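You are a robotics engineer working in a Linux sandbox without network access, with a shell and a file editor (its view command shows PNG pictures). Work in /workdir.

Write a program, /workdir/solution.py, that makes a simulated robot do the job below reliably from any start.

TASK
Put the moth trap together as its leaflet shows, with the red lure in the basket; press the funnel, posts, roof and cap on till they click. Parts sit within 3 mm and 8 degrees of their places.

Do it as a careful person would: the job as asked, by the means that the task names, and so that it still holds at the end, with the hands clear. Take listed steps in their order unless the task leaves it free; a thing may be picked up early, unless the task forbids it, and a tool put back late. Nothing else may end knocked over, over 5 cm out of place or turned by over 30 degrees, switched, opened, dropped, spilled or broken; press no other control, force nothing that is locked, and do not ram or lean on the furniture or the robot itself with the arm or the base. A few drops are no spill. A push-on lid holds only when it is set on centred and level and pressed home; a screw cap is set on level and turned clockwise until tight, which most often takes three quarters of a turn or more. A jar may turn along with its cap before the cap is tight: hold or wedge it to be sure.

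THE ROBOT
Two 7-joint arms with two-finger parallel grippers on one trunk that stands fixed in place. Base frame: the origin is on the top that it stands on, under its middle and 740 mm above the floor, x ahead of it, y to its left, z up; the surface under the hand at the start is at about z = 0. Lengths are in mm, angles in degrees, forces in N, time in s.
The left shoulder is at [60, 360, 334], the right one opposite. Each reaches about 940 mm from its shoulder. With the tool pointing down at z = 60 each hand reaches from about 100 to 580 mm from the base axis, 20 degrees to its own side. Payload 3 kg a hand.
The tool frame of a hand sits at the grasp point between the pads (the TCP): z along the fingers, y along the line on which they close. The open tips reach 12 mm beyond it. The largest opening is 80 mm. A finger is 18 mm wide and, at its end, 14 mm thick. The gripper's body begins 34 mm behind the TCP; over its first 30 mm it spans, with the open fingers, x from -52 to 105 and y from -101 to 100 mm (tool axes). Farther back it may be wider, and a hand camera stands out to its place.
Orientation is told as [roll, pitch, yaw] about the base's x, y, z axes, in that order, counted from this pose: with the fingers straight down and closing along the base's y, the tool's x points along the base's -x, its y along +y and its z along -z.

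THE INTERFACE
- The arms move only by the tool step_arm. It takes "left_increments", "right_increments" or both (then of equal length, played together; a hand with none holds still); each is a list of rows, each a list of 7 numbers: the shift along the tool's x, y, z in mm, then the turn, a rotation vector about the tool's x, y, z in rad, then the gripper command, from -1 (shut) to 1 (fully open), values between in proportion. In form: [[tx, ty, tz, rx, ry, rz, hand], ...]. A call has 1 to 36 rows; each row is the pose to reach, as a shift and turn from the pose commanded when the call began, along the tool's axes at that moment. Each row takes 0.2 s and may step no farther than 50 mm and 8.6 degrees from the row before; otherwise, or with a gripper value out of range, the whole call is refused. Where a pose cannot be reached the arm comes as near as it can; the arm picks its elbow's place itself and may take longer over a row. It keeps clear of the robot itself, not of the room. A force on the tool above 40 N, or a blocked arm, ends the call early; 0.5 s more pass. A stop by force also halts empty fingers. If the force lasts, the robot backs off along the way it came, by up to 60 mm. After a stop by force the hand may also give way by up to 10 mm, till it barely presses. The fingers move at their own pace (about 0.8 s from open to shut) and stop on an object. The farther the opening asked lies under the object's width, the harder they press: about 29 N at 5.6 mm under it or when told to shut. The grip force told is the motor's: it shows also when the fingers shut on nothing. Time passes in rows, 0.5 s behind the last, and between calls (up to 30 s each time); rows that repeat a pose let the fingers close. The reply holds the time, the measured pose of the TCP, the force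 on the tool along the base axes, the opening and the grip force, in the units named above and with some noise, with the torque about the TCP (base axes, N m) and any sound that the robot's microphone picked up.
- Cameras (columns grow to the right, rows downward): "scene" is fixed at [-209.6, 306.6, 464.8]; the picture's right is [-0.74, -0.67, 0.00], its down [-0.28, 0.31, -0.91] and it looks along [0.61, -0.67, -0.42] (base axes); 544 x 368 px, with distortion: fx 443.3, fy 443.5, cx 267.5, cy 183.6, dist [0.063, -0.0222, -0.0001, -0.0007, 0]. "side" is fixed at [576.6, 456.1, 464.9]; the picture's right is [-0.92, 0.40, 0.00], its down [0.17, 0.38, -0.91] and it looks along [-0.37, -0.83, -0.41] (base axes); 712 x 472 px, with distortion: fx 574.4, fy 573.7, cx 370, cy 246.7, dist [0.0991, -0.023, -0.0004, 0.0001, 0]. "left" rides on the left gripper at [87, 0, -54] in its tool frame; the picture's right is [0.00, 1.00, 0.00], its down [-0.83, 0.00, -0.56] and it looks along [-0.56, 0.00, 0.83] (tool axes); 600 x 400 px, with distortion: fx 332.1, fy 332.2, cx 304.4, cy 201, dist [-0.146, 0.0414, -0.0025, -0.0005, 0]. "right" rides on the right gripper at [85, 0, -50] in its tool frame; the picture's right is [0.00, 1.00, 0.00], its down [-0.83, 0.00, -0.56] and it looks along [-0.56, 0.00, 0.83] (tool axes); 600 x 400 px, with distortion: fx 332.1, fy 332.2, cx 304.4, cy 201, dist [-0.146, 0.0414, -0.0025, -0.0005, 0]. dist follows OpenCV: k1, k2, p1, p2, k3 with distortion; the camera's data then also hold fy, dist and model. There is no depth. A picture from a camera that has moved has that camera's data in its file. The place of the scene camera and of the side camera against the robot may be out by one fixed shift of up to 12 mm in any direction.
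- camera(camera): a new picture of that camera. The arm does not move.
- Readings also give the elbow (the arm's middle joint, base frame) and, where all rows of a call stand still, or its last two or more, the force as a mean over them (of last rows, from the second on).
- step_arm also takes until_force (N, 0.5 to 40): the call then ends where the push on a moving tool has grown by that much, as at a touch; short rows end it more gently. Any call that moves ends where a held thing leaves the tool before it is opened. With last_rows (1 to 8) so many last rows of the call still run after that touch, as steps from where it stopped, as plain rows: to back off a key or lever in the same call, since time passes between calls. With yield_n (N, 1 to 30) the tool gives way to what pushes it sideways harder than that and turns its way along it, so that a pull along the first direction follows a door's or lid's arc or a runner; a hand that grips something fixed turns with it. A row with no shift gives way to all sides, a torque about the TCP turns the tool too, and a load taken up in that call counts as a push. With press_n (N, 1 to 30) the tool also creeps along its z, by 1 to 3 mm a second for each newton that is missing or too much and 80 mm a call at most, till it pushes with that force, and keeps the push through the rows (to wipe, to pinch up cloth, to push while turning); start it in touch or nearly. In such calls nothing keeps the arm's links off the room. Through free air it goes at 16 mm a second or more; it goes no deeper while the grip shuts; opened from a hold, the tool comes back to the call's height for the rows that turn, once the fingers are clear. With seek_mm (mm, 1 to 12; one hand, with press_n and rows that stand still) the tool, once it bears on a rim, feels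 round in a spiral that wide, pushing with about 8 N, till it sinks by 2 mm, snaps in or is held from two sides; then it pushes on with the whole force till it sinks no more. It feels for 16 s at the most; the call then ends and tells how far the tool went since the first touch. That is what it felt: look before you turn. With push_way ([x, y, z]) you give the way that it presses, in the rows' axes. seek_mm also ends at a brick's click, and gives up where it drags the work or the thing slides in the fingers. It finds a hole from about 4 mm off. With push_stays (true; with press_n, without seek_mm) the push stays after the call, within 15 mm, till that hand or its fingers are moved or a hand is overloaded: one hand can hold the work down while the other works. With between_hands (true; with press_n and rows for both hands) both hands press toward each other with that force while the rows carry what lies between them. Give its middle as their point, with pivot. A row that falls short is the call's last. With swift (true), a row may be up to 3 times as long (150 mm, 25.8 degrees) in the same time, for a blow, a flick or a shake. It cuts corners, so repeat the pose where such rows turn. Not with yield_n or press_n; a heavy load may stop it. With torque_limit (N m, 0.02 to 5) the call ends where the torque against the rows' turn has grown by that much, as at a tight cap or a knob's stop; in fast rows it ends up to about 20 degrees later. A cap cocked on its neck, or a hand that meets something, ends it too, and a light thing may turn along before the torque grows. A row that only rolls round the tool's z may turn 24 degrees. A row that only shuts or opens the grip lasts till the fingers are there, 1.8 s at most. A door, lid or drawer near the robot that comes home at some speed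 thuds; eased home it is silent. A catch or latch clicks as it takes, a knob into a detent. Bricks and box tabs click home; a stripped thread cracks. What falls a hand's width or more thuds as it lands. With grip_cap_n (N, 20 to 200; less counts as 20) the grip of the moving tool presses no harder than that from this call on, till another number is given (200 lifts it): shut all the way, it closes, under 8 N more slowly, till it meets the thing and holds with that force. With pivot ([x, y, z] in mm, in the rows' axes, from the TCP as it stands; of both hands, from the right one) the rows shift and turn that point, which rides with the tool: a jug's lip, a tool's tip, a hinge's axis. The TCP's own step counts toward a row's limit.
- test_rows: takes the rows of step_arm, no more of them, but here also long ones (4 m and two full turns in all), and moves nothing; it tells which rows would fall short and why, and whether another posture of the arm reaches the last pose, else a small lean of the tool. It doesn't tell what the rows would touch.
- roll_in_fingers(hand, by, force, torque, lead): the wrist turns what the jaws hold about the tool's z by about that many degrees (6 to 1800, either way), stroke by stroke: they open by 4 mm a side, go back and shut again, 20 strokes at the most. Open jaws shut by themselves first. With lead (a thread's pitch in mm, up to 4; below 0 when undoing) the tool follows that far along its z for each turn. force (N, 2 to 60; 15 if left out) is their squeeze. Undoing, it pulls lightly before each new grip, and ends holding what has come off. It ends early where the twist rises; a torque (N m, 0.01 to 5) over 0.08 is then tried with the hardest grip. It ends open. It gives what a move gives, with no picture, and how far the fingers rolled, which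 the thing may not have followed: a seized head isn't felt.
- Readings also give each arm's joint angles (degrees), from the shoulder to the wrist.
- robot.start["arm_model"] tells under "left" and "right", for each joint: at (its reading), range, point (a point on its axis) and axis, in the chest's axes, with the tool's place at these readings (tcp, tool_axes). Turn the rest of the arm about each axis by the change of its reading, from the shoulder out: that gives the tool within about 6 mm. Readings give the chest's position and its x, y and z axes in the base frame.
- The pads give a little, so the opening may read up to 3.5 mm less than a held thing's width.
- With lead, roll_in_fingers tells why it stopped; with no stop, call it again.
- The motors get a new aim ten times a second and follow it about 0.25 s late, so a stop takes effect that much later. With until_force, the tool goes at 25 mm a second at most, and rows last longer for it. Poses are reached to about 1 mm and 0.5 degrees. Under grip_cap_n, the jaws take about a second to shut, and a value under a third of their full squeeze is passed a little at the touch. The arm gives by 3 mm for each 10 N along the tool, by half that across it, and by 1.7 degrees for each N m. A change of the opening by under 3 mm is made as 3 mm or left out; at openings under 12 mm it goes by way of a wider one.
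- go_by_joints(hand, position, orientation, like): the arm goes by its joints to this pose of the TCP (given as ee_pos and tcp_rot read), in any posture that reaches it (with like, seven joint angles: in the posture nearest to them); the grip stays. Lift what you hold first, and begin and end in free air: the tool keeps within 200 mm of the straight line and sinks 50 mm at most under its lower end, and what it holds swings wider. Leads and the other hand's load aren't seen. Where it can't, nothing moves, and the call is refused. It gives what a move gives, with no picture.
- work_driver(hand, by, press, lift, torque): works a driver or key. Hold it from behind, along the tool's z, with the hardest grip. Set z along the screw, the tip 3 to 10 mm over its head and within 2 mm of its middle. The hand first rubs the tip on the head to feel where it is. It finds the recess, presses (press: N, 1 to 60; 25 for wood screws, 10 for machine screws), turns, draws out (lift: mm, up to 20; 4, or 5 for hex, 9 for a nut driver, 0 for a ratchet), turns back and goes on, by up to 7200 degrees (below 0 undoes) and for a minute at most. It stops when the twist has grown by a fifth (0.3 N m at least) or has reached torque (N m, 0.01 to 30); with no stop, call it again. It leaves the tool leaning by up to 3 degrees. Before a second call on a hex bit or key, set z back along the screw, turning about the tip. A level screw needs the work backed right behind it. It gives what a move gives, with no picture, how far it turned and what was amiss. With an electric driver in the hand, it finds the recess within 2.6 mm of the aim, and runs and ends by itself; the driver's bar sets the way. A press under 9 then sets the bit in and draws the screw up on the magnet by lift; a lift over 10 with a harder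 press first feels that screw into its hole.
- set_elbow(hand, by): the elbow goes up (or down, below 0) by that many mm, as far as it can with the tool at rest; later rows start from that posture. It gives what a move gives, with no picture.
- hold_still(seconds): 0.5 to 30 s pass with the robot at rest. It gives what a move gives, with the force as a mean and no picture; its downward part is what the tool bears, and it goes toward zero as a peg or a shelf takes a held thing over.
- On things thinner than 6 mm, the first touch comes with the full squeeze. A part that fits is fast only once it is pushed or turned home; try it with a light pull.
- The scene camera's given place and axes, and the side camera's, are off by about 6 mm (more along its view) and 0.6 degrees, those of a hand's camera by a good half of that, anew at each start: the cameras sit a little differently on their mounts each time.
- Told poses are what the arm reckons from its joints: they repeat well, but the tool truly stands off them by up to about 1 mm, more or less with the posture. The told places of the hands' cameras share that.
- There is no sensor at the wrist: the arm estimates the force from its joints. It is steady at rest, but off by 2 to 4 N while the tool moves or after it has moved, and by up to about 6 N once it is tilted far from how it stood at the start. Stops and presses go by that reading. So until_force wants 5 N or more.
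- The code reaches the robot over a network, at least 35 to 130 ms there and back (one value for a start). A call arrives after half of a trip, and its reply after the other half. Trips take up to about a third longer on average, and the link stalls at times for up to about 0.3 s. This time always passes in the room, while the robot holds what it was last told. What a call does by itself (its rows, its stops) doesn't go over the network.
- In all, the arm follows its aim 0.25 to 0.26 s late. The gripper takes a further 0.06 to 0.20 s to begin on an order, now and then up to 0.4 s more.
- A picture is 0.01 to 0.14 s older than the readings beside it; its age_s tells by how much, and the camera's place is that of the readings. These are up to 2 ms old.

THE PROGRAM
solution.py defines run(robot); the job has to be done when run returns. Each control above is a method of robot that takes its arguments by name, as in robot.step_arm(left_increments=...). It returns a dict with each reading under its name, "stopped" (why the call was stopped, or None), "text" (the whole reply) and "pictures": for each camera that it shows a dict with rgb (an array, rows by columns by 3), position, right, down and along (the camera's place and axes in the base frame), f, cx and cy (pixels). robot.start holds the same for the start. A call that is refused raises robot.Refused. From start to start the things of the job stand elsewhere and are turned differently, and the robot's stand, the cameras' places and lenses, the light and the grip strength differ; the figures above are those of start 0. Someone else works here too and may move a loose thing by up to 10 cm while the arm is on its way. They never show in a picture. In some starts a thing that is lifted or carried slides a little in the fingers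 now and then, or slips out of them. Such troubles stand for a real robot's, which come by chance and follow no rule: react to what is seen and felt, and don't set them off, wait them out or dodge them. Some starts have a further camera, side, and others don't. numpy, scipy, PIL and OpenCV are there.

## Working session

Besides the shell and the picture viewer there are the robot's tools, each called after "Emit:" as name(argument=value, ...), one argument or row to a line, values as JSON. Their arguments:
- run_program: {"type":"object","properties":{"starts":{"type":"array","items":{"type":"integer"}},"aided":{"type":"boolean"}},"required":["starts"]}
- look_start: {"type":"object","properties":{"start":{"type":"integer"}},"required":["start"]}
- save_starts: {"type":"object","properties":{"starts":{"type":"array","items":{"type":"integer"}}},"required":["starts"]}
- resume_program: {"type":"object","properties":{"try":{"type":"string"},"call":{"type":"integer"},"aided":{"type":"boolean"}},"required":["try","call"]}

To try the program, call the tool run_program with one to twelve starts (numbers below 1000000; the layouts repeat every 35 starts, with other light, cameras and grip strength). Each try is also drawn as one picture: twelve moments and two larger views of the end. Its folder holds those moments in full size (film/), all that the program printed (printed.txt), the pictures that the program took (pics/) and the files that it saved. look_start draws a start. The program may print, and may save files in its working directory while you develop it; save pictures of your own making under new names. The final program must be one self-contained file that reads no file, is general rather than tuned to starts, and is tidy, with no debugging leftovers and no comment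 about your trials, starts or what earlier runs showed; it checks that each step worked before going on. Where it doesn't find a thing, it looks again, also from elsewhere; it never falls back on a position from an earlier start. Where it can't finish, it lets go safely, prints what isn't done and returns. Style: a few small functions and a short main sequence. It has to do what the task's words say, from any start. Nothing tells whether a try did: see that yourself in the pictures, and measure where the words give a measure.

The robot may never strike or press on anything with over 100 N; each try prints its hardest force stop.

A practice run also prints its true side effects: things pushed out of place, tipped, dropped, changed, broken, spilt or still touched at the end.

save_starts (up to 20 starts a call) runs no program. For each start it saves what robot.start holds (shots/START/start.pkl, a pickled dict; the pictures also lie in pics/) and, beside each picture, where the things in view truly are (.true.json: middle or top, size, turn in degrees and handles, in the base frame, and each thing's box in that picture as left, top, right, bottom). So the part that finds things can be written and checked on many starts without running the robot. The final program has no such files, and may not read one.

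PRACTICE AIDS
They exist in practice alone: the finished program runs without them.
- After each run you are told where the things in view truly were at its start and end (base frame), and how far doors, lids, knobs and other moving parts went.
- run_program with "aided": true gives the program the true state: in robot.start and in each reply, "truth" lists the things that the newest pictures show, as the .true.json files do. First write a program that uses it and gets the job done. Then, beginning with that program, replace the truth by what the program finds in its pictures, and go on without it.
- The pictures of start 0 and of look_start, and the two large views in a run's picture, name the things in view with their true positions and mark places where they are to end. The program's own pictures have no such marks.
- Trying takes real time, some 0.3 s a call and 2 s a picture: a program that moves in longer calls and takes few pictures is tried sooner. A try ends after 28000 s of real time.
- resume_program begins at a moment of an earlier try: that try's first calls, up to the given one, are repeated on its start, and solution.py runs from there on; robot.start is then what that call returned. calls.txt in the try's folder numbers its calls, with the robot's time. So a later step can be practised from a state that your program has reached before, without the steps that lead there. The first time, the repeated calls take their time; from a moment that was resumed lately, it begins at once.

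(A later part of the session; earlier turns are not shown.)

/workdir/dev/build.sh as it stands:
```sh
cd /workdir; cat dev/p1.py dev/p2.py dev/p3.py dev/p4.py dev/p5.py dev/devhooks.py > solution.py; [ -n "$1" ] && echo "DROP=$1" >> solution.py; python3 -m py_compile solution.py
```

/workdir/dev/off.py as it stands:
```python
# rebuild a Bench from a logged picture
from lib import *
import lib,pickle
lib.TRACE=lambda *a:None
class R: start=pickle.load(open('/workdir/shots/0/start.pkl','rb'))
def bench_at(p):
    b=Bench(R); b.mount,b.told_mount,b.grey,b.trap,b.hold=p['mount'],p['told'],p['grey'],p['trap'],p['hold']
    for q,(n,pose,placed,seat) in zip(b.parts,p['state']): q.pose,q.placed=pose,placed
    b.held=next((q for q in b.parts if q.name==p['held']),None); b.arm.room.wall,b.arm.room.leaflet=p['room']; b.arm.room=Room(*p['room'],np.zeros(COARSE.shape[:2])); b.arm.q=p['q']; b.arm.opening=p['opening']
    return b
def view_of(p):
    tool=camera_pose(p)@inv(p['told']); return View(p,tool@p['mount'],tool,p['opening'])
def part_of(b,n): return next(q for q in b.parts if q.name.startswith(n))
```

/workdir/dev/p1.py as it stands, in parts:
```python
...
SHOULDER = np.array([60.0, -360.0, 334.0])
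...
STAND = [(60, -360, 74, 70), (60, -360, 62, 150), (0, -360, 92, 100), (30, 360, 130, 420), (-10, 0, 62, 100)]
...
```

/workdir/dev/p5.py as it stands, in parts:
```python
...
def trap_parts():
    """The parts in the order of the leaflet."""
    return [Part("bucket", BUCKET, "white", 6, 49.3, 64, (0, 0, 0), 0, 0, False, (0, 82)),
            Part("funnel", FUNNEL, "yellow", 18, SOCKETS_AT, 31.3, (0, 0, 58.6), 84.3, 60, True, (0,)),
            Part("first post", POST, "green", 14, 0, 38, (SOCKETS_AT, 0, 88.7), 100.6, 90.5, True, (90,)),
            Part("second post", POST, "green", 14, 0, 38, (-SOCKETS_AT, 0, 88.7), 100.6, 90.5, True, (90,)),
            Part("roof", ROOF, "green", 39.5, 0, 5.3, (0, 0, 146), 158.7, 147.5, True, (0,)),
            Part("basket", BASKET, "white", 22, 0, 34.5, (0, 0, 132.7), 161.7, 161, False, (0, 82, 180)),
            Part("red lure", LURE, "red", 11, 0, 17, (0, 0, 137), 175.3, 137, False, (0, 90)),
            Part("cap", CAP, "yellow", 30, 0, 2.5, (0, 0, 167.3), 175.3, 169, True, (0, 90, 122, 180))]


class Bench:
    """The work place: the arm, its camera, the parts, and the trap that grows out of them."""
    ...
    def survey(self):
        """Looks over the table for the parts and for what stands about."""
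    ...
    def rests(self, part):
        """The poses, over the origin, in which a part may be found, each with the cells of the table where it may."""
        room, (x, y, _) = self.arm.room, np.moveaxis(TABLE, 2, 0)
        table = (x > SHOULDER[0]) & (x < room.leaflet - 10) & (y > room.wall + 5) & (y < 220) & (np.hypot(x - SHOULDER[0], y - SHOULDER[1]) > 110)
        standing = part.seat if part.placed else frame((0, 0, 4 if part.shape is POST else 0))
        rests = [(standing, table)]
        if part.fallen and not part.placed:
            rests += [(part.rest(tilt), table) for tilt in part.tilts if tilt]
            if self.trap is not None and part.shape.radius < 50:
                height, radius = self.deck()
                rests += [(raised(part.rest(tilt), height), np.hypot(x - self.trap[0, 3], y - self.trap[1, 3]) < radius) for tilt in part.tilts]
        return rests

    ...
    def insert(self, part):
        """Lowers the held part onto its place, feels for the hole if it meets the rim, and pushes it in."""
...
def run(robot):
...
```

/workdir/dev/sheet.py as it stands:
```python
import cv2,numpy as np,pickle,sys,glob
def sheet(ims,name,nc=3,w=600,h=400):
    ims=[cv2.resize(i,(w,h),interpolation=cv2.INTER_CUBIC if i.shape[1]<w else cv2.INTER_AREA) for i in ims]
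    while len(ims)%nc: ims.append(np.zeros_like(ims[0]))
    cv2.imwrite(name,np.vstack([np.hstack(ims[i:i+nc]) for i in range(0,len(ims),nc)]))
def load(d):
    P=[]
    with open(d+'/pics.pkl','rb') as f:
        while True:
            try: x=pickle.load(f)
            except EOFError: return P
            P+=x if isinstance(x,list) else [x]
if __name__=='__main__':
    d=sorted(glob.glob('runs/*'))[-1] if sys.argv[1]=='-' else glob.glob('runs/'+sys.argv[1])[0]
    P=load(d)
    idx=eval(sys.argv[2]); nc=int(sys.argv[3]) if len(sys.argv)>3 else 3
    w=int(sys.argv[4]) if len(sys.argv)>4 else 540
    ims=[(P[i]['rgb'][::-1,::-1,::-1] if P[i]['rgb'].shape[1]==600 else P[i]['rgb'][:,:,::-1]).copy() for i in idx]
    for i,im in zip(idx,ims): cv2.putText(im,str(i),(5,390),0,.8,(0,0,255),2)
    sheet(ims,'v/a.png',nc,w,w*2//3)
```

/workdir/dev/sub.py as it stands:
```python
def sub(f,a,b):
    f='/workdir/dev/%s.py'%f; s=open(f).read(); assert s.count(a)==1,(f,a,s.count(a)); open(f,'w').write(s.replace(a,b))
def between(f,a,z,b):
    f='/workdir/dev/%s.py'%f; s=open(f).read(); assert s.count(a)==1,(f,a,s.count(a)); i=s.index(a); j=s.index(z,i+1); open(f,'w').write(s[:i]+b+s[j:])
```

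Emit:
run_program(
  starts=[132,133,134,135,136,137,138,139],
  aided=true,
)

```text
start 132: the program ran to its end; ended at 329 s after 209 calls; force stops 0; side effects: none; picture: runs/016_start132/film.png
truly, at the start (base frame, mm): trap bucket middle [339.0, -390.0, 43.0], turned 58.0 degrees; lure basket middle [209.0, -171.0, 22.0], turned -14.0 degrees; red lure middle [145.0, -245.0, 16.0], turned 31.0 degrees; trap funnel middle [250.0, 47.0, 22.0], turned 41.0 degrees; roof post middle [288.0, -250.0, 39.0], turned -90.0 degrees; roof post middle [340.0, -250.0, 39.0], turned -90.0 degrees; trap roof middle [418.0, 35.0, 9.0], turned -91.0 degrees; basket cap middle [206.0, -247.0, 13.0], turned 163.0 degrees; leaflet middle [615.0, -150.0, 133.0], turned -90.0 degrees; cracked barrel middle [329.0, 185.0, 58.0], turned -90.0 degrees
truly, at the end (base frame, mm): trap bucket middle [405.0, -376.0, 43.0], turned 38.0 degrees; lure basket middle [405.0, -376.0, 155.0], turned 30.0 degrees; red lure middle [407.0, -375.0, 154.0], turned 81.0 degrees; trap funnel middle [405.0, -376.0, 81.0], turned -153.0 degrees; roof post middle [446.0, -355.0, 124.0], turned 143.0 degrees; roof post middle [364.0, -397.0, 124.0], turned -144.0 degrees; trap roof middle [405.0, -376.0, 155.0], turned -153.0 degrees; basket cap middle [405.0, -376.0, 180.0], turned 143.0 degrees; dosing cup middle [354.0, 370.0, 185.0], turned -90.0 degrees; lock ring middle [354.0, 370.0, 159.0], turned -90.0 degrees; hand sprayer middle [354.0, 369.0, 79.0], turned -90.0 degrees; leaflet middle [615.0, -150.0, 133.0], turned -90.0 degrees; leaflet middle [613.0, 370.0, 133.0], turned -90.0 degrees
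The trap is together.

start 133: the program ran to its end; ended at 314 s after 203 calls; force stops 0; side effects: none; picture: runs/016_start133/film.png
truly, at the start (base frame, mm): trap bucket middle [430.0, -243.0, 43.0], turned 106.0 degrees; lure basket middle [417.0, -440.0, 22.0], turned 63.0 degrees; red lure middle [147.0, -222.0, 16.0], turned -168.0 degrees; trap funnel middle [270.0, -168.0, 22.0], turned 114.0 degrees; roof post middle [288.0, -300.0, 39.0], turned -90.0 degrees; roof post middle [340.0, -300.0, 39.0], turned -90.0 degrees; trap roof middle [238.0, 12.0, 9.0], turned -90.0 degrees; basket cap middle [345.0, -447.0, 13.0], turned -128.0 degrees; leaflet middle [613.0, -209.0, 133.0], turned -89.0 degrees; cracked barrel middle [329.0, 135.0, 58.0], turned -90.0 degrees
truly, at the end (base frame, mm): trap bucket middle [408.0, -110.0, 43.0], turned 136.0 degrees; lure basket middle [408.0, -110.0, 155.0], turned 123.0 degrees; red lure middle [408.0, -109.0, 154.0], turned 53.0 degrees; trap funnel middle [408.0, -110.0, 81.0], turned 46.0 degrees; roof post middle [439.0, -77.0, 124.0], turned -56.0 degrees; roof post middle [376.0, -144.0, 124.0], turned -170.0 degrees; trap roof middle [408.0, -110.0, 155.0], turned -134.0 degrees; basket cap middle [408.0, -110.0, 180.0], turned 169.0 degrees; leaflet middle [613.0, -209.0, 133.0], turned -89.0 degrees; hand sprayer middle [354.0, 319.0, 79.0], turned -90.0 degrees
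The trap is together.

start 134: the program ran to its end; ended at 351 s after 234 calls; force stops 0; side effects: none; picture: runs/016_start134/film.png
truly, at the start (base frame, mm): trap bucket middle [336.0, -383.0, 43.0], turned -16.0 degrees; lure basket middle [226.0, -195.0, 22.0], turned 150.0 degrees; red lure middle [115.0, -246.0, 16.0], turned -39.0 degrees; trap funnel middle [181.0, 49.0, 22.0], turned -91.0 degrees; roof post middle [288.0, -250.0, 39.0], turned -90.0 degrees; roof post middle [340.0, -250.0, 39.0], turned -90.0 degrees; trap roof middle [403.0, -48.0, 9.0], turned -74.0 degrees; basket cap middle [407.0, -228.0, 13.0], turned 72.0 degrees; leaflet middle [615.0, -150.0, 133.0], turned -90.0 degrees; cracked barrel middle [329.0, 185.0, 58.0], turned -90.0 degrees; dosing cup middle [354.0, 370.0, 185.0], turned -90.0 degrees; lock ring middle [354.0, 370.0, 159.0], turned -90.0 degrees
truly, at the end (base frame, mm): trap bucket middle [394.0, -366.0, 43.0], turned 0.0 degrees; lure basket middle [394.0, -366.0, 155.0], turned -150.0 degrees; red lure middle [394.0, -366.0, 154.0], turned -59.0 degrees; trap funnel middle [394.0, -366.0, 81.0], turned -166.0 degrees; roof post middle [438.0, -355.0, 124.0], turned -76.0 degrees; roof post middle [349.0, -377.0, 124.0], turned -118.0 degrees; trap roof middle [394.0, -366.0, 155.0], turned -166.0 degrees; basket cap middle [394.0, -366.0, 180.0], turned -19.0 degrees; dosing cup middle [354.0, 370.0, 185.0], turned -90.0 degrees; lock ring middle [354.0, 370.0, 159.0], turned -90.0 degrees; hand sprayer middle [354.0, 369.0, 79.0], turned -90.0 degrees; leaflet middle [615.0, -150.0, 133.0], turned -90.0 degrees; leaflet middle [613.0, 370.0, 133.0], turned -90.0 degrees
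Again, as the fingers did not close well on the basket
Again, as the part slipped out of the fingers
The trap is together.

start 135: the program ran to its end; ended at 308 s after 202 calls; force stops 0; side effects: none; picture: runs/016_start135/film.png
truly, at the start (base frame, mm): trap bucket middle [329.0, -145.0, 43.0], turned -89.0 degrees; lure basket middle [234.0, -219.0, 22.0], turned 106.0 degrees; red lure middle [437.0, -227.0, 16.0], turned -126.0 degrees; trap funnel middle [213.0, 60.0, 22.0], turned 163.0 degrees; roof post middle [288.0, -250.0, 39.0], turned -90.0 degrees; roof post middle [340.0, -250.0, 39.0], turned -90.0 degrees; trap roof middle [416.0, 18.0, 9.0], turned -95.0 degrees; basket cap middle [352.0, -357.0, 13.0], turned 60.0 degrees; leaflet middle [615.0, -181.0, 133.0], turned -90.0 degrees; cracked barrel middle [329.0, 185.0, 58.0], turned -90.0 degrees
truly, at the end (base frame, mm): trap bucket middle [194.0, -86.0, 43.0], turned -48.0 degrees; lure basket middle [194.0, -85.0, 155.0], turned 118.0 degrees; red lure middle [195.0, -87.0, 154.0], turned -7.0 degrees; trap funnel middle [194.0, -86.0, 81.0], turned 13.0 degrees; roof post middle [239.0, -76.0, 124.0], turned -156.0 degrees; roof post middle [149.0, -96.0, 124.0], turned -11.0 degrees; trap roof middle [194.0, -86.0, 155.0], turned 13.0 degrees; basket cap middle [194.0, -85.0, 180.0], turned 86.0 degrees; dosing cup middle [354.0, 370.0, 185.0], turned -90.0 degrees; lock ring middle [354.0, 370.0, 159.0], turned -90.0 degrees; leaflet middle [615.0, -181.0, 133.0], turned -90.0 degrees; hand sprayer middle [354.0, 369.0, 79.0], turned -90.0 degrees; leaflet middle [613.0, 370.0, 133.0], turned -90.0 degrees
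The trap is together.

start 136: the program ran to its end; ended at 325 s after 220 calls; force stops 0; side effects: none; picture: runs/016_start136/film.png
truly, at the start (base frame, mm): trap bucket middle [231.0, -206.0, 43.0], turned 7.0 degrees; lure basket middle [134.0, -200.0, 22.0], turned -145.0 degrees; red lure middle [338.0, -363.0, 16.0], turned 169.0 degrees; trap funnel middle [159.0, -22.0, 22.0], turned -30.0 degrees; roof post middle [238.0, -350.0, 39.0], turned -90.0 degrees; roof post middle [290.0, -350.0, 39.0], turned -90.0 degrees; trap roof middle [376.0, -92.0, 9.0], turned -90.0 degrees; basket cap middle [403.0, -318.0, 13.0], turned 43.0 degrees; leaflet middle [565.0, -250.0, 133.0], turned -90.0 degrees; cracked barrel middle [279.0, 85.0, 58.0], turned -90.0 degrees; leaflet middle [563.0, 270.0, 133.0], turned -90.0 degrees
truly, at the end (base frame, mm): trap bucket middle [345.0, -495.0, 43.0], turned -3.0 degrees; lure basket middle [346.0, -495.0, 155.0], turned -166.0 degrees; trap funnel middle [345.0, -495.0, 81.0], turned -7.0 degrees; roof post middle [299.0, -489.0, 124.0], turned -100.0 degrees; roof post middle [390.0, -501.0, 124.0], turned -68.0 degrees; trap roof middle [345.0, -495.0, 155.0], turned 172.0 degrees; basket cap middle [346.0, -495.0, 180.0], turned -13.0 degrees; leaflet middle [565.0, -250.0, 133.0], turned -90.0 degrees; hand sprayer middle [304.0, 269.0, 79.0], turned -90.0 degrees; leaflet middle [563.0, 270.0, 133.0], turned -90.0 degrees
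Again, as the part slipped out of the fingers
The trap is together.

start 137: the program ran to its end; ended at 91 s after 64 calls; force stops 0; side effects: none; picture: runs/016_start137/film.png
truly, at the start (base frame, mm): trap bucket middle [396.0, -216.0, 43.0], turned 179.0 degrees; lure basket middle [193.0, -407.0, 22.0], turned 150.0 degrees; red lure middle [233.0, -269.0, 16.0], turned 47.0 degrees; trap funnel middle [23.0, -148.0, 22.0], turned -99.0 degrees; roof post middle [238.0, -300.0, 39.0], turned -90.0 degrees; roof post middle [290.0, -300.0, 39.0], turned -90.0 degrees; trap roof middle [333.0, -43.0, 9.0], turned -64.0 degrees; basket cap middle [250.0, -214.0, 13.0], turned -123.0 degrees; leaflet middle [565.0, -200.0, 133.0], turned -90.0 degrees; cracked barrel middle [279.0, 135.0, 58.0], turned -90.0 degrees
truly, at the end (base frame, mm): trap bucket middle [199.0, 2.0, 43.0], turned -136.0 degrees; lure basket middle [193.0, -407.0, 22.0], turned 150.0 degrees; red lure middle [233.0, -269.0, 16.0], turned 47.0 degrees; trap funnel middle [23.0, -148.0, 22.0], turned -99.0 degrees; roof post middle [238.0, -300.0, 39.0], turned -90.0 degrees; roof post middle [290.0, -300.0, 39.0], turned -90.0 degrees; trap roof middle [333.0, -43.0, 9.0], turned -64.0 degrees; basket cap middle [250.0, -214.0, 13.0], turned -123.0 degrees; dosing cup middle [304.0, 320.0, 185.0], turned -90.0 degrees; leaflet middle [565.0, -200.0, 133.0], turned -90.0 degrees; lock ring middle [304.0, 320.0, 159.0], turned -90.0 degrees; hand sprayer middle [304.0, 319.0, 79.0], turned -90.0 degrees; leaflet middle [563.0, 320.0, 133.0], turned -90.0 degrees
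Not done, as the funnel is nowhere to be seen. Still to go on: funnel, first post, second post, roof, basket, red lure, cap.

start 138: the program ran to its end; ended at 291 s after 204 calls; force stops 0; side effects: none; picture: runs/016_start138/film.png
truly, at the start (base frame, mm): trap bucket middle [351.0, -148.0, 43.0], turned -90.0 degrees; lure basket middle [201.0, -267.0, 22.0], turned 151.0 degrees; red lure middle [391.0, -301.0, 16.0], turned 108.0 degrees; trap funnel middle [201.0, -64.0, 22.0], turned -22.0 degrees; roof post middle [288.0, -250.0, 39.0], turned -90.0 degrees; roof post middle [340.0, -250.0, 39.0], turned -90.0 degrees; trap roof middle [371.0, 73.0, 9.0], turned -95.0 degrees; basket cap middle [393.0, -345.0, 13.0], turned 105.0 degrees; leaflet middle [615.0, -150.0, 133.0], turned -90.0 degrees; cracked barrel middle [329.0, 185.0, 58.0], turned -90.0 degrees; dosing cup middle [354.0, 370.0, 185.0], turned -90.0 degrees; lock ring middle [354.0, 370.0, 159.0], turned -90.0 degrees; hand sprayer middle [354.0, 369.0, 79.0], turned -90.0 degrees; leaflet middle [613.0, 370.0, 133.0], turned -90.0 degrees
truly, at the end (base frame, mm): trap bucket middle [399.0, -104.0, 43.0], turned -16.0 degrees; lure basket middle [400.0, -104.0, 155.0], turned 60.0 degrees; red lure middle [399.0, -104.0, 154.0], turned -130.0 degrees; trap funnel middle [399.0, -104.0, 81.0], turned -107.0 degrees; roof post middle [386.0, -148.0, 124.0], turned -4.0 degrees; roof post middle [412.0, -60.0, 124.0], turned 164.0 degrees; trap roof middle [399.0, -104.0, 155.0], turned -106.0 degrees; basket cap middle [400.0, -104.0, 180.0], turned 136.0 degrees; dosing cup middle [354.0, 370.0, 185.0], turned -90.0 degrees; lock ring middle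 [354.0, 370.0, 159.0], turned -90.0 degrees; hand sprayer middle [354.0, 369.0, 79.0], turned -90.0 degrees; leaflet middle [615.0, -150.0, 133.0], turned -90.0 degrees; cracked barrel middle [329.0, 185.0, 58.0], turned -90.0 degrees; leaflet middle [613.0, 370.0, 133.0], turned -90.0 degrees
The trap is together.

start 139: the program ran to its end; ended at 303 s after 205 calls; force stops 0; side effects: none; picture: runs/016_start139/film.png
truly, at the start (base frame, mm): trap bucket middle [342.0, -211.0, 43.0], turned -11.0 degrees; lure basket middle [271.0, -110.0, 22.0], turned -99.0 degrees; red lure middle [246.0, -335.0, 16.0], turned -39.0 degrees; trap funnel middle [155.0, -46.0, 22.0], turned -82.0 degrees; roof post middle [238.0, -300.0, 39.0], turned -90.0 degrees; roof post middle [290.0, -300.0, 39.0], turned -90.0 degrees; trap roof middle [384.0, -50.0, 9.0], turned -90.0 degrees; basket cap middle [400.0, -351.0, 13.0], turned 67.0 degrees; leaflet middle [565.0, -200.0, 133.0], turned -90.0 degrees; leaflet middle [563.0, 320.0, 133.0], turned -90.0 degrees
truly, at the end (base frame, mm): trap bucket middle [370.0, -172.0, 43.0], turned 7.0 degrees; lure basket middle [370.0, -171.0, 155.0], turned -144.0 degrees; red lure middle [370.0, -171.0, 154.0], turned -87.0 degrees; trap funnel middle [370.0, -172.0, 81.0], turned -151.0 degrees; roof post middle [329.0, -194.0, 124.0], turned 64.0 degrees; roof post middle [410.0, -150.0, 124.0], turned 34.0 degrees; trap roof middle [370.0, -172.0, 155.0], turned 28.0 degrees; basket cap middle [370.0, -171.0, 180.0], turned 49.0 degrees; leaflet middle [565.0, -200.0, 133.0], turned -90.0 degrees; hand sprayer middle [304.0, 319.0, 79.0], turned -90.0 degrees; leaflet middle [563.0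, 320.0, 133.0], turned -90.0 degrees
The trap is together.
```

```bash
cd /workdir; cat > dev/brief.sh <<'E'
# brief.sh run from-part [to-part]
sed -n "/===== $2/,/===== ${3:-XXX}/p" runs/$1/log.txt | grep -v "look_from\|pic [0-9]* t[0-9]*$\|swing<travel\|   choose" | sed 's/follow<step<//; s/ g [0-9.]* \[[-0-9 ]*\]//' | cut -c1-${W:-190}
E
sh dev/brief.sh 016_start134 basket | grep -v "   trap\|   held\|HELD" | head -90
```

```text
===== basket
   206.8 open_to [ 391.1 -366.3  209.3] [-0.4  0.5 -1.4] F [-1.8 -0.7 -1.3] o 44.0
   plan 18.0 [ 1.8  0.  49.5  0.  36.   0. ] [ 33.  -4.   1. 165.  24.  52.  13.] False
   close basket 0.48 [-1.3 -0.8  0.   0.   0.   0. ]
   213.3 close_in [ 228.4 -195.2   67.7] [ 0.2 36.  -0.7] F [-1.3 -0.7  1. ] o 44.0
   close basket 0.45 [ 0.  -0.2  0.   0.   0.   0. ]
   215.5 close_in [ 227.  -194.9   48.6] [-0.4 36.2 -0.4] F [-2.  -1.9  0.3] o 44.0
   217.2 open_to [ 226.9 -194.9   48.6] [-0.4 36.1 -0.4] F [-2.  -1.9  0.3] o 28.0
     pic 42 t267 basket d=[6.4 0.1 0.3] tilt 1/0
   gripped 0.27 [-0.5 -0.4 -0.3  0.  -0.2 -0. ] 0.34 [ 6.4 -0.1  0.2 -0.  -0.1 -0.4]
   218.7 open_to [ 226.9 -194.9   48.6] [-0.4 36.1 -0.4] F [-2.  -1.9  0.3] o 44.0
   220.5 rise [ 226.3 -195.4   99.2] [-0.4 36.  -0.5] F [-3.2 -0.7 -1.9] o 44.0
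   221.3 open_to [ 226.4 -195.3   99.1] [-0.4 36.  -0.5] F [-3.2 -0.7 -1.8] o 44.0
   spot basket 1 [(0.44, 232, -195, 21, 0), (0.36, 232, -200, 21, 180), (0.2, 237, -195, 15, 82), (0.19, 231, -208, 15, 82), (0.19, 224, -187, 15, 82)]
   plan 17.0 [ 1.8  0.  49.5 -0.  36.  -0. ] [ 59.  -3. -26. 164.  20.  53.  13.] False
   examine [(0, 0.49), (0, 0.49), (82, 0.29), (180, 0.4)] lean 1 0.51
   close basket 0.49 [-0.5  0.2  0.   0.   0.   3.1]
   231.0 close_in [ 233.6 -195.1   67.1] [-0.2 35.8  6.2] F [-1.3 -0.9  0.1] o 44.0
   close basket 0.43 [ 0.2 -0.2  0.   0.   0.   0. ]
   233.0 close_in [ 233.7 -194.7   49.2] [ 0.  36.3  6.3] F [-1.7  0.1  1.2] o 44.0
   234.7 open_to [ 233.7 -194.8   49.3] [ 0.  36.3  6.3] F [-1.7  0.2  1.6] o 21.6
   gripped 0.41 [-1.1 -0.2  0.3 -0.3  1.7 -0.9] 0.41 [-1.  -0.2  0.1 -0.4  1.8 -0.7]
   237.2 take [ 233.4 -195.4   99.1] [ 0.  36.3  6.3] F [-3.9 -1.4 -1.5] o 21.6
   241.9 insert [ 393.3 -364.8  232.5] [ 0.3 34.5 58.3] F [-1.8  0.9 -1.1] o 21.6
   242.9 insert [ 393.2 -365.1  222.6] [ 0.3 34.5 58.3] F [-2.1  0.9 -0.9] o 21.6
   244.3 insert [ 392.9 -365.   215.3] [ 0.3 34.6 59.1] F [-1.2  0.6 -1.4] o 21.6
   off [-0.2 -0.2 -0.1 -0.3 -0.1  0.5]
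   246.5 insert [ 393.3 -364.7  210.3] [ 0.3 34.5 59.1] F [-0.8  0.3  0.2] o 21.6 TOUCH
   foot 161.59338785209764 tight 161
   249.3 press [ 393.7 -364.5  206.4] [ 0.1 34.8 59. ] F [-2.6 -0.7 14.1] o 21.6
   pressed 15 157.7024267475942 seat 132.7
   252.1 press [ 394.6 -364.8  197.9] [ 0.6 35.  59.4] F [-6.  -1.5 18. ] o 21.6
   pressed 22 149.20826465377942 seat 132.7
   254.8 press [ 394.3 -364.4  182.4] [ 0.3 35.  59.1] F [-6.5 -2.2 31. ] o 21.6
   pressed 30 133.70830031061223 seat 132.7
   256.5 open_to [ 394.4 -364.3  182.2] [ 0.3 35.  59.1] F [-2.   1.2 -1.8] o 43.6
   258.1 rise [ 392.3 -365.   223.1] [ 0.3 34.9 59.2] F [ 0.  -0.7 -0.4] o 43.6
   seated 0.58 [-0.1 -0.4  2.8 -0.5  1.3  0. ]
   259.9 open_to [ 392.4 -365.   222.9] [ 0.3 35.  59.1] F [ 0.  -0.7 -0.5] o 0.0
   seated 0.48 [ 0.1 -0.   1.3  0.1  0.2  0.1]
===== red lure
   263.7 open_to [ 393.4 -365.7  238. ] [ 0.1  0.2 28.7] F [-2.1  1.8 -4.1] o 32.8
   plan 38.0 [  1.3   2.2  30.8 -31.3  54.2  54.2] [ 57.  10.   5. 163.  -1.  67.   1.] False
   close red lure 0.78 [-1.6 -0.6  0.   0.   0.   0.1]
   270.5 close_in [ 115.8 -243.1   48.7] [-0.3 60.1 62.5] F [-3.9  1.  -1.8] o 32.8
   close red lure 0.78 [-0.3 -0.5  0.   0.   0.  -0.2]
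   272.7 close_in [ 115.7 -243.5   30.7] [-0.3 60.1 62.5] F [-4.4 -0.4 -1.4] o 32.8
   273.9 open_to [ 115.7 -243.6   30.7] [ 0.5 59.8 63.2] F [-4.5  0.3 -1.1] o 10.4
   gripped 0.0 [ 0.  0.  0.  0.  0. -0.] 0.73 [ 0.5 -0.4 -0.1  0.   0.1  1.4]
   276.3 take [ 115.7 -243.6   80.5] [ 0.6 59.8 63.2] F [-1.   0.  -2.2] o 10.4
   280.4 insert [ 395.6 -363.4  227.9] [ 0.  59.9 42.3] F [-2.8 -0.5 -0.2] o 10.4
   281.4 insert [ 395.7 -363.9  218.4] [ 0.  59.8 41.8] F [-2.3 -0.5  0. ] o 10.4
   282.7 insert [ 395.3 -364.7  208.4] [ 2.  59.9 44.3] F [-3.4  2.   0.8] o 10.4
   off [ 4.  -0.6 -2.4  0.1  0.  -0.4]
   285.4 insert [ 395.  -364.1  191.4] [ 1.2 59.7 43.6] F [-3.  -1.3  0.8] o 10.4
   foot 168.45450949152618 tight 137
   287.0 open_to [ 395.  -364.1  191.4] [ 1.2 59.7 43.6] F [-3.  -1.3  0.9] o 33.2
   288.8 rise [ 395.  -363.8  241.8] [ 1.2 59.6 43.7] F [-0.5 -1.  -2.5] o 33.2
     pic 59 t348 red lure d=[ -0.6   0.2 -30. ] tilt 0/0
   seated 1.0 [ 0.  0.  0. -0.  0.  0.]
===== cap
   290.1 open_to [ 394.8 -363.7  241.7] [ 1.2 59.7 43.6] F [-0.4 -1.  -2.5] o 52.4
   plan 13.0 [   0.4    0.4   16.1  -14.1   -5.9 -134.4] [  26.   10.   -4.  153.   -7.   28. -194.] False
   close cap 0.6 [-2.9  0.4  0.   0.   0.   0. ]
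   300.0 close_in [ 406.2 -227.5   34.1] [   0.1  -12.  -137.5] F [-1.6  0.7 -2. ] o 52.4
   close cap 0.54 [0.1 0.3 0.  0.  0.  0.1]
   302.2 close_in [ 407.  -227.7   16.5] [   0.1  -12.  -137.4] F [ 0.3  3.1 -1.6] o 52.4
   303.4 open_to [ 407.  -227.9   16.4] [   0.3  -12.3 -137.5] F [ 0.7  3.5 -1.3] o 30.0
   gripped 0.45 [-0.1 -0.3 -0.1 -0.3  0.2 -0.1] 0.45 [-0.1 -0.4 -0.1 -0.4  0.3 -0.1]
   305.6 take [ 407.9 -227.7   66. ] [   0.3  -12.3 -137.5] F [-1.4 -0.5 -2.1] o 0.0 stopped in row 8 (right hand): the held thing left the tool; the commanded pose is now the measured one
   306.8 open_to [ 407.9 -227.7   65.9] [   0.3  -12.3 -137.5] F [-1.3 -0.4 -1.9] o 51.6
   308.4 rise [ 407.2 -228.   115.9] [   0.3  -12.2 -137.5] F [-1.8 -1.1 -2.7] o 51.6
   309.2 open_to [ 407.2 -228.   115.7] [   0.3  -12.3 -137.5] F [-1.9 -1.1 -2.6] o 51.6
   spot cap 1 [(0.58, 406, -227, 12, 0), (0.29, 409, -225, 16, 90), (0.28, 408, -224, 13, 122), (0.28, 413, -223, 12, 180), (0.05, 356, -241, 12, 180)]
   plan 8.0 [   0.3    0.5   16.1  -12.6   -7.3 -119.5] [  24.   10.   -2.  154.  -14.   27. -200.] False
   examine [(0, 0.61), (0, 0.62), (90, 0.37), (122, 0.32), (180, 0.28)] lean 1 0.62
   close cap 0.61 [0.3 0.1 0.  0.  0.  2.1]
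   321.4 close_in [ 406.4 -227.4   33.4] [  -0.1  -12.2 -123.6] F [-1.4  1.9  0.9] o 51.6
   close cap 0.56 [ 0.   0.1  0.   0.   0.  -0.1]
   323.4 close_in [ 406.2 -227.    16.1] [  -0.1  -12.2 -123.6] F [-1.6 -0.3  0.2] o 51.6
   324.6 open_to [ 406.  -227.1   16.2] [   0.3  -12.  -123.2] F [-1.7 -0.3  0.1] o 30.0
   gripped 0.48 [-1.  -0.6  0.1 -1.9  0.6 -0.1] 0.48 [-1.1 -0.7  0.  -1.8  0.7 -0.6]
   327.1 take [ 406.4 -227.8   66.5] [   0.3  -12.  -123.2] F [-1.1  0.7 -1. ] o 30.0
   331.7 insert [ 393.8 -366.2  212.6] [  0.1  -9.7 149.2] F [-1.4 -1.3  0. ] o 29.6
   332.7 insert [ 395.1 -365.7  203.9] [ -0.3 -10.3 149.3] F [-0.7  0.4 -0.1] o 29.6
   334.2 insert [ 394.4 -366.2  196.4] [ -0.2 -10.3 149.3] F [-1.9  0.2 -0.9] o 29.6
   off [ 0.2 -0.3  0.4  0.1 -0.2 -0.2]
   337.1 insert [ 394.1 -366.   185.5] [  0.1  -9.8 149.2] F [-1.7  1.2  1.7] o 29.6 TOUCH
   foot 169.39804266862555 tight 169
   339.9 press [ 394.6 -366.2  184.9] [  0.1  -9.7 149.2] F [-5.5  1.7 15.7] o 29.6
```

```bash
cd /workdir && grep -n "=====\|left the tool\|spot\|examine" runs/016_start136/log.txt | cut -c1-200 | tail -12; python3 - <<'E'
import sys; sys.path.insert(0,'dev')
from sheet import *
P=load('runs/016_start136')
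for i,p in enumerate(P[-12:]): print(len(P)-12+i,p['tag'][:20],[(t['centre'],t['tilt']) for t in p['truth'] if t['name']=='red lure'])
E
cat dev/ins.py
```

```text
24:   spot red lure 6 [(0.78, 338, -364, 15, 0)]
26:===== bucket
54:===== funnel
100:===== first post
115:   114.8 follow<step<take [ 238.8 -347.7  105.3] [ 0.  60.2 76.9] F [-0.2 -0.9 -3. ] o 0.0 g 30.7 [ 38   2  -2 167 -37  68  -7] stopped in row 8 (right hand): the held thing left the tool; the com
120:   spot first post 1 [(0.38, 239, -350, 39, 0), (0.1, 245, -338, 7, 90), (0.1, 254, -354, 7, 90), (0.05, 213, -343, 7, 90)]
125:   examine [(0, 0.42), (0, 0.42), (90, 0.2)] lean 5 0.46
162:===== second post
202:===== roof
243:===== basket
285:===== red lure
323:===== cap
53 take<mount_part<pers [([338.0, -363.0, 16.0], 1)]
54 bring<insert<mount_p [([345.0, -495.0, 231.0], 0)]
55 insert<mount_part<pe [([346.0, -495.0, 203.0], 0)]
56 insert<mount_part<pe [([345.0, -495.0, 196.0], 0)]
57 height_over_seat<mou [([345.0, -495.0, 154.0], 1)]
58 close_in<reach_round [([345.0, -495.0, 154.0], 1)]
59 close_in<reach_round [([345.0, -495.0, 154.0], 1)]
60 take<mount_part<pers [([345.0, -495.0, 154.0], 1)]
61 bring<insert<mount_p [([345.0, -495.0, 154.0], 1)]
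62 insert<mount_part<pe [([345.0, -495.0, 154.0], 1)]
63 insert<mount_part<pe [([345.0, -495.0, 154.0], 1)]
64 height_over_seat<mou [([345.0, -495.0, 154.0], 0)]
import sys,glob,re
for d in sorted(glob.glob('runs/'+sys.argv[1])):
    out=[]
    for l in open(d+'/log.txt'):
        if l.startswith('====='): out.append('\n  '+l[6:].strip()+':')
        elif l.startswith('   foot'): out.append('t%.1f'%float(l.split()[1]))
        elif l.startswith('   pressed'): w=l.split(); out.append('p%s>%.1f'%(w[1],float(w[2])))
        elif l.startswith('   seated'): w=re.findall(r'-?\d+\.\d*',l); out.append('S(%s,%s)'%(w[0],w[3]))
        elif l.startswith('   spot') and out: out.append('spot')
        elif l.startswith(('   refused','   strayed')): out.append(l.split()[0])
        elif 'left the tool' in l: out.append('SLIP')
        if 'snap' in l: out.append('snap')
        if 'press<press_on_top' in l: out.append('top')
    t=' '.join(out)
    print(d[5:],t if len(sys.argv)<3 else ' '.join(x for x in t.split('\n') if re.match('  ('+sys.argv[2]+')',x)))
```

```bash
cd /workdir/dev && python3 - <<'E'
from sub import *
sub('p5','''        table = (x > SHOULDER[0]) & (x < room.leaflet - 10) & (y > room.wall + 5) & (y < 220) & (np.hypot(x - SHOULDER[0], y - SHOULDER[1]) > 110)
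''','''        table = (x < room.leaflet - 10) & (y > room.wall + 5) & (y < 220)
        for cx, cy, radius, _ in STAND:
            table &= np.hypot(x - cx, y - cy) > radius + 20
''')
sub('p5','"white", 22, 0, 34.5,','"white", 22, 0, 35.7,')
E
cd ..; cat > dev/t20.py <<'E'
# survey regression on saved runs
from off import *
from multiprocessing import Pool
import lib
TN={'bucket':'trap bucket','funnel':'trap funnel','roof':'trap roof','basket':'lure basket','red lure':'red lure','first post':'roof post','second post':'roof post','cap':'basket cap'}
def job(run):
    P=load(run)[:6]; b=Bench(R); b.mount=b.told_mount=P[0]['told']; log=[]
    lib.LOG=lambda *a:log.append(a)
    b.look_round=lambda:[view_of(p) for p in P]; b.arm.open_to=lambda w:None; b.survey()
    out=run[-3:]
    for q,l in zip(sorted(b.parts,key=lambda p:-p.shape.radius),[l for l in log if l[0]=='   spot']):
        ts=[t['centre'] for p in P for t in p['truth'] or [] if t['name']==TN[q.name]]
        d=99 if q.pose is None or not ts else np.linalg.norm(np.array(ts)[:,:2]-q.pose[:2,3],axis=1).min()
        out+=' %s %.2f/%.2f%s'%(q.name[:3],l[3][0][0] if l[3] else 0,l[3][1][0] if len(l[3])>1 else 0,' !!%.0f'%d if d>5 else '')
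    return out
if __name__=='__main__':
    cv2.setNumThreads(1)
    with Pool(2) as pool: print('\n'.join(pool.map(job,sorted(sum((glob.glob('runs/'+g) for g in sys.argv[1:]),[])),1)))
E
time OMP_NUM_THREADS=1 OPENBLAS_NUM_THREADS=1 python3 dev/t20.py "013*" "015*" "016*"; python3 dev/ins.py "016*" "funnel|roof|basket|cap" | cut -c1-260
```

```text
112 roo 0.29/0.13 fun 0.60/0.22 buc 0.65/0.14 bas 0.43/0.43 cap 0.57/0.11 fir 0.42/0.37 sec 0.37/0.00 red 0.77/0.00
113 roo 0.29/0.15 fun 0.42/0.12 buc 0.67/0.18 bas 0.40/0.27 cap 0.56/0.26 fir 0.43/0.38 sec 0.38/0.00 red 0.79/0.00
114 roo 0.31/0.14 fun 0.43/0.02 buc 0.69/0.00 bas 0.40/0.28 cap 0.56/0.09 fir 0.45/0.42 sec 0.42/0.00 red 0.82/0.00
115 roo 0.24/0.12 fun 0.62/0.22 buc 0.66/0.18 bas 0.40/0.29 cap 0.57/0.11 fir 0.36/0.31 sec 0.31/0.00 red 0.79/0.00
116 roo 0.26/0.13 fun 0.43/0.00 buc 0.64/0.15 bas 0.43/0.27 cap 0.57/0.12 !!6 fir 0.45/0.37 sec 0.37/0.00 red 0.75/0.00
117 roo 0.29/0.15 fun 0.59/0.02 buc 0.65/0.17 bas 0.41/0.28 cap 0.58/0.08 fir 0.37/0.33 sec 0.33/0.00 red 0.76/0.00
118 roo 0.29/0.14 fun 0.43/0.17 buc 0.65/0.12 bas 0.41/0.26 cap 0.55/0.10 fir 0.42/0.36 sec 0.36/0.00 red 0.79/0.00
119 roo 0.28/0.13 fun 0.39/0.02 buc 0.64/0.00 bas 0.38/0.37 cap 0.57/0.06 fir 0.43/0.29 sec 0.29/0.00 red 0.76/0.00
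120 roo 0.29/0.12 fun 0.39/0.07 buc 0.67/0.18 bas 0.38/0.23 cap 0.56/0.14 fir 0.46/0.38 sec 0.38/0.00 red 0.76/0.00
121 roo 0.30/0.13 fun 0.44/0.02 buc 0.65/0.17 bas 0.37/0.27 cap 0.61/0.08 fir 0.40/0.37 sec 0.37/0.00 red 0.75/0.00 !!6
122 roo 0.27/0.14 fun 0.41/0.21 buc 0.69/0.18 bas 0.42/0.24 cap 0.53/0.23 fir 0.40/0.37 sec 0.37/0.00 red 0.75/0.00
123 roo 0.27/0.13 fun 0.40/0.21 buc 0.65/0.00 bas 0.42/0.28 cap 0.54/0.16 fir 0.45/0.28 sec 0.28/0.00 red 0.72/0.00
124 roo 0.28/0.13 fun 0.39/0.04 buc 0.66/0.18 bas 0.38/0.25 cap 0.55/0.00 fir 0.42/0.38 sec 0.38/0.00 red 0.76/0.00
125 roo 0.40/0.14 fun 0.39/0.11 buc 0.64/0.25 bas 0.37/0.27 cap 0.54/0.26 fir 0.39/0.28 sec 0.28/0.00 red 0.73/0.00
126 roo 0.29/0.15 fun 0.41/0.00 buc 0.61/0.16 bas 0.38/0.25 cap 0.56/0.12 fir 0.44/0.36 sec 0.36/0.00 red 0.79/0.00
127 roo 0.28/0.13 fun 0.59/0.02 buc 0.62/0.18 bas 0.39/0.25 cap 0.54/0.22 fir 0.45/0.41 sec 0.41/0.00 red 0.77/0.00
128 roo 0.29/0.14 fun 0.45/0.00 buc 0.69/0.20 bas 0.42/0.29 cap 0.55/0.08 fir 0.41/0.37 sec 0.37/0.00 red 0.80/0.00
129 roo 0.31/0.16 fun 0.56/0.02 buc 0.67/0.20 bas 0.39/0.26 cap 0.56/0.11 fir 0.39/0.29 sec 0.29/0.00 red 0.77/0.00
130 roo 0.29/0.15 fun 0.41/0.03 buc 0.67/0.00 bas 0.41/0.25 cap 0.56/0.00 !!5 fir 0.42/0.40 sec 0.40/0.00 red 0.75/0.00
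131 roo 0.29/0.14 fun 0.41/0.19 buc 0.66/0.14 bas 0.37/0.24 cap 0.54/0.12 fir 0.41/0.36 sec 0.36/0.00 red 0.76/0.00
132 roo 0.30/0.13 fun 0.40/0.02 buc 0.64/0.18 bas 0.36/0.24 cap 0.53/0.14 fir 0.43/0.40 sec 0.40/0.00 red 0.73/0.00
133 roo 0.26/0.13 !!6 fun 0.39/0.00 !!6 buc 0.59/0.00 bas 0.41/0.28 !!6 cap 0.56/0.00 !!7 fir 0.40/0.38 sec 0.38/0.00 red 0.77/0.00 !!7
134 roo 0.29/0.14 fun 0.40/0.18 buc 0.63/0.19 bas 0.38/0.28 cap 0.53/0.10 fir 0.41/0.32 sec 0.32/0.00 red 0.73/0.00
135 roo 0.29/0.15 fun 0.46/0.00 buc 0.68/0.14 bas 0.37/0.29 cap 0.60/0.10 fir 0.45/0.41 sec 0.41/0.00 red 0.77/0.00
136 roo 0.28/0.14 fun 0.45/0.02 buc 0.65/0.00 bas 0.39/0.35 cap 0.51/0.11 fir 0.41/0.41 sec 0.41/0.00 red 0.78/0.00
137 roo 0.27/0.14 fun 0.40/0.15 buc 0.59/0.00 bas 0.38/0.27 cap 0.55/0.12 fir 0.35/0.30 sec 0.30/0.00 red 0.72/0.00
138 roo 0.30/0.14 fun 0.47/0.00 buc 0.67/0.15 bas 0.39/0.24 cap 0.57/0.14 fir 0.44/0.35 sec 0.35/0.00 red 0.80/0.00
139 roo 0.26/0.13 fun 0.40/0.02 buc 0.60/0.21 bas 0.40/0.39 cap 0.57/0.00 fir 0.43/0.30 sec 0.30/0.00 red 0.74/0.00
016_start132   funnel: t60.1 S(0.61,1.7) S(0.63,1.7) snap    roof: t147.9 p15>147.7 snap p22>146.6 S(0.5,1.2)    basket: t134.0 p15>134.0 S(0.59,1.)    cap: t169.6 snap p15>167.9 S(0.79,1.)
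016_start133   funnel: t59.8 S(0.64,1.1) S(0.67,1.) snap    roof: t147.4 snap p15>146.0 S(0.51,0.2)    basket: t160.3 p15>156.5 p22>149.8 p30>133.3 S(0.5,0.7)    cap: t173.9 snap p15>166.8 S(0.57,0.3)
016_start134   funnel: t60.3 S(0.62,1.5) S(0.61,1.6) snap    roof: t148.0 p15>147.8 snap p22>146.9 S(0.46,1.1)    basket: spot t161.6 p15>157.7 p22>149.2 p30>133.7 S(0.58,2.8) S(0.48,1.3)    cap: SLIP spot t169.4 p15>168.8 snap p22>167.4 S(0.58,-0.)
016_start135   funnel: spot t60.2 S(0.6,1.4) S(0.64,1.5) snap    roof: t148.1 p15>147.9 snap p22>146.7 S(0.48,-0.5)    basket: t134.1 p15>134.0 S(0.58,0.5)    cap: t174.0 p15>168.6 snap p22>167.6 S(0.47,0.7)
016_start136   funnel: t60.2 S(0.6,1.7) S(0.62,1.9) snap    roof: t148.0 snap p15>146.7 S(0.53,1.4)    basket: t161.6 p15>151.0 p22>134.3 S(0.57,1.9)    cap: t174.3 p15>168.8 snap p22>167.5 S(0.6,0.5)
016_start137   funnel: spot spot spot
016_start138   funnel: t60.0 S(0.67,1.3) S(0.66,1.5) snap    roof: t147.6 p15>147.4 snap p22>146.2 S(0.48,0.6)    basket: t155.5 p15>149.6 p22>141.5 p30>127.8 S(0.53,-0.)    cap: t168.3 p15>168.3 snap p22>167.1 S(0.61,0.)
016_start139   funnel: t60.2 S(0.59,1.5) S(0.63,1.4) snap    roof: t148.0 p15>147.6 snap p22>146.6 S(0.53,1.1)    basket: t161.0 p15>153.7 p22>139.4 p30>133.4 S(0.46,0.7)    cap: t168.7 snap p15>167.4 S(0.58,0.1)
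real	2m5.598s
user	4m1.543s
sys	0m5.718s
```

```bash
cd /workdir && sh dev/build.sh "['first post','second post','basket','red lure','cap']"
```

```text
(no output)
```

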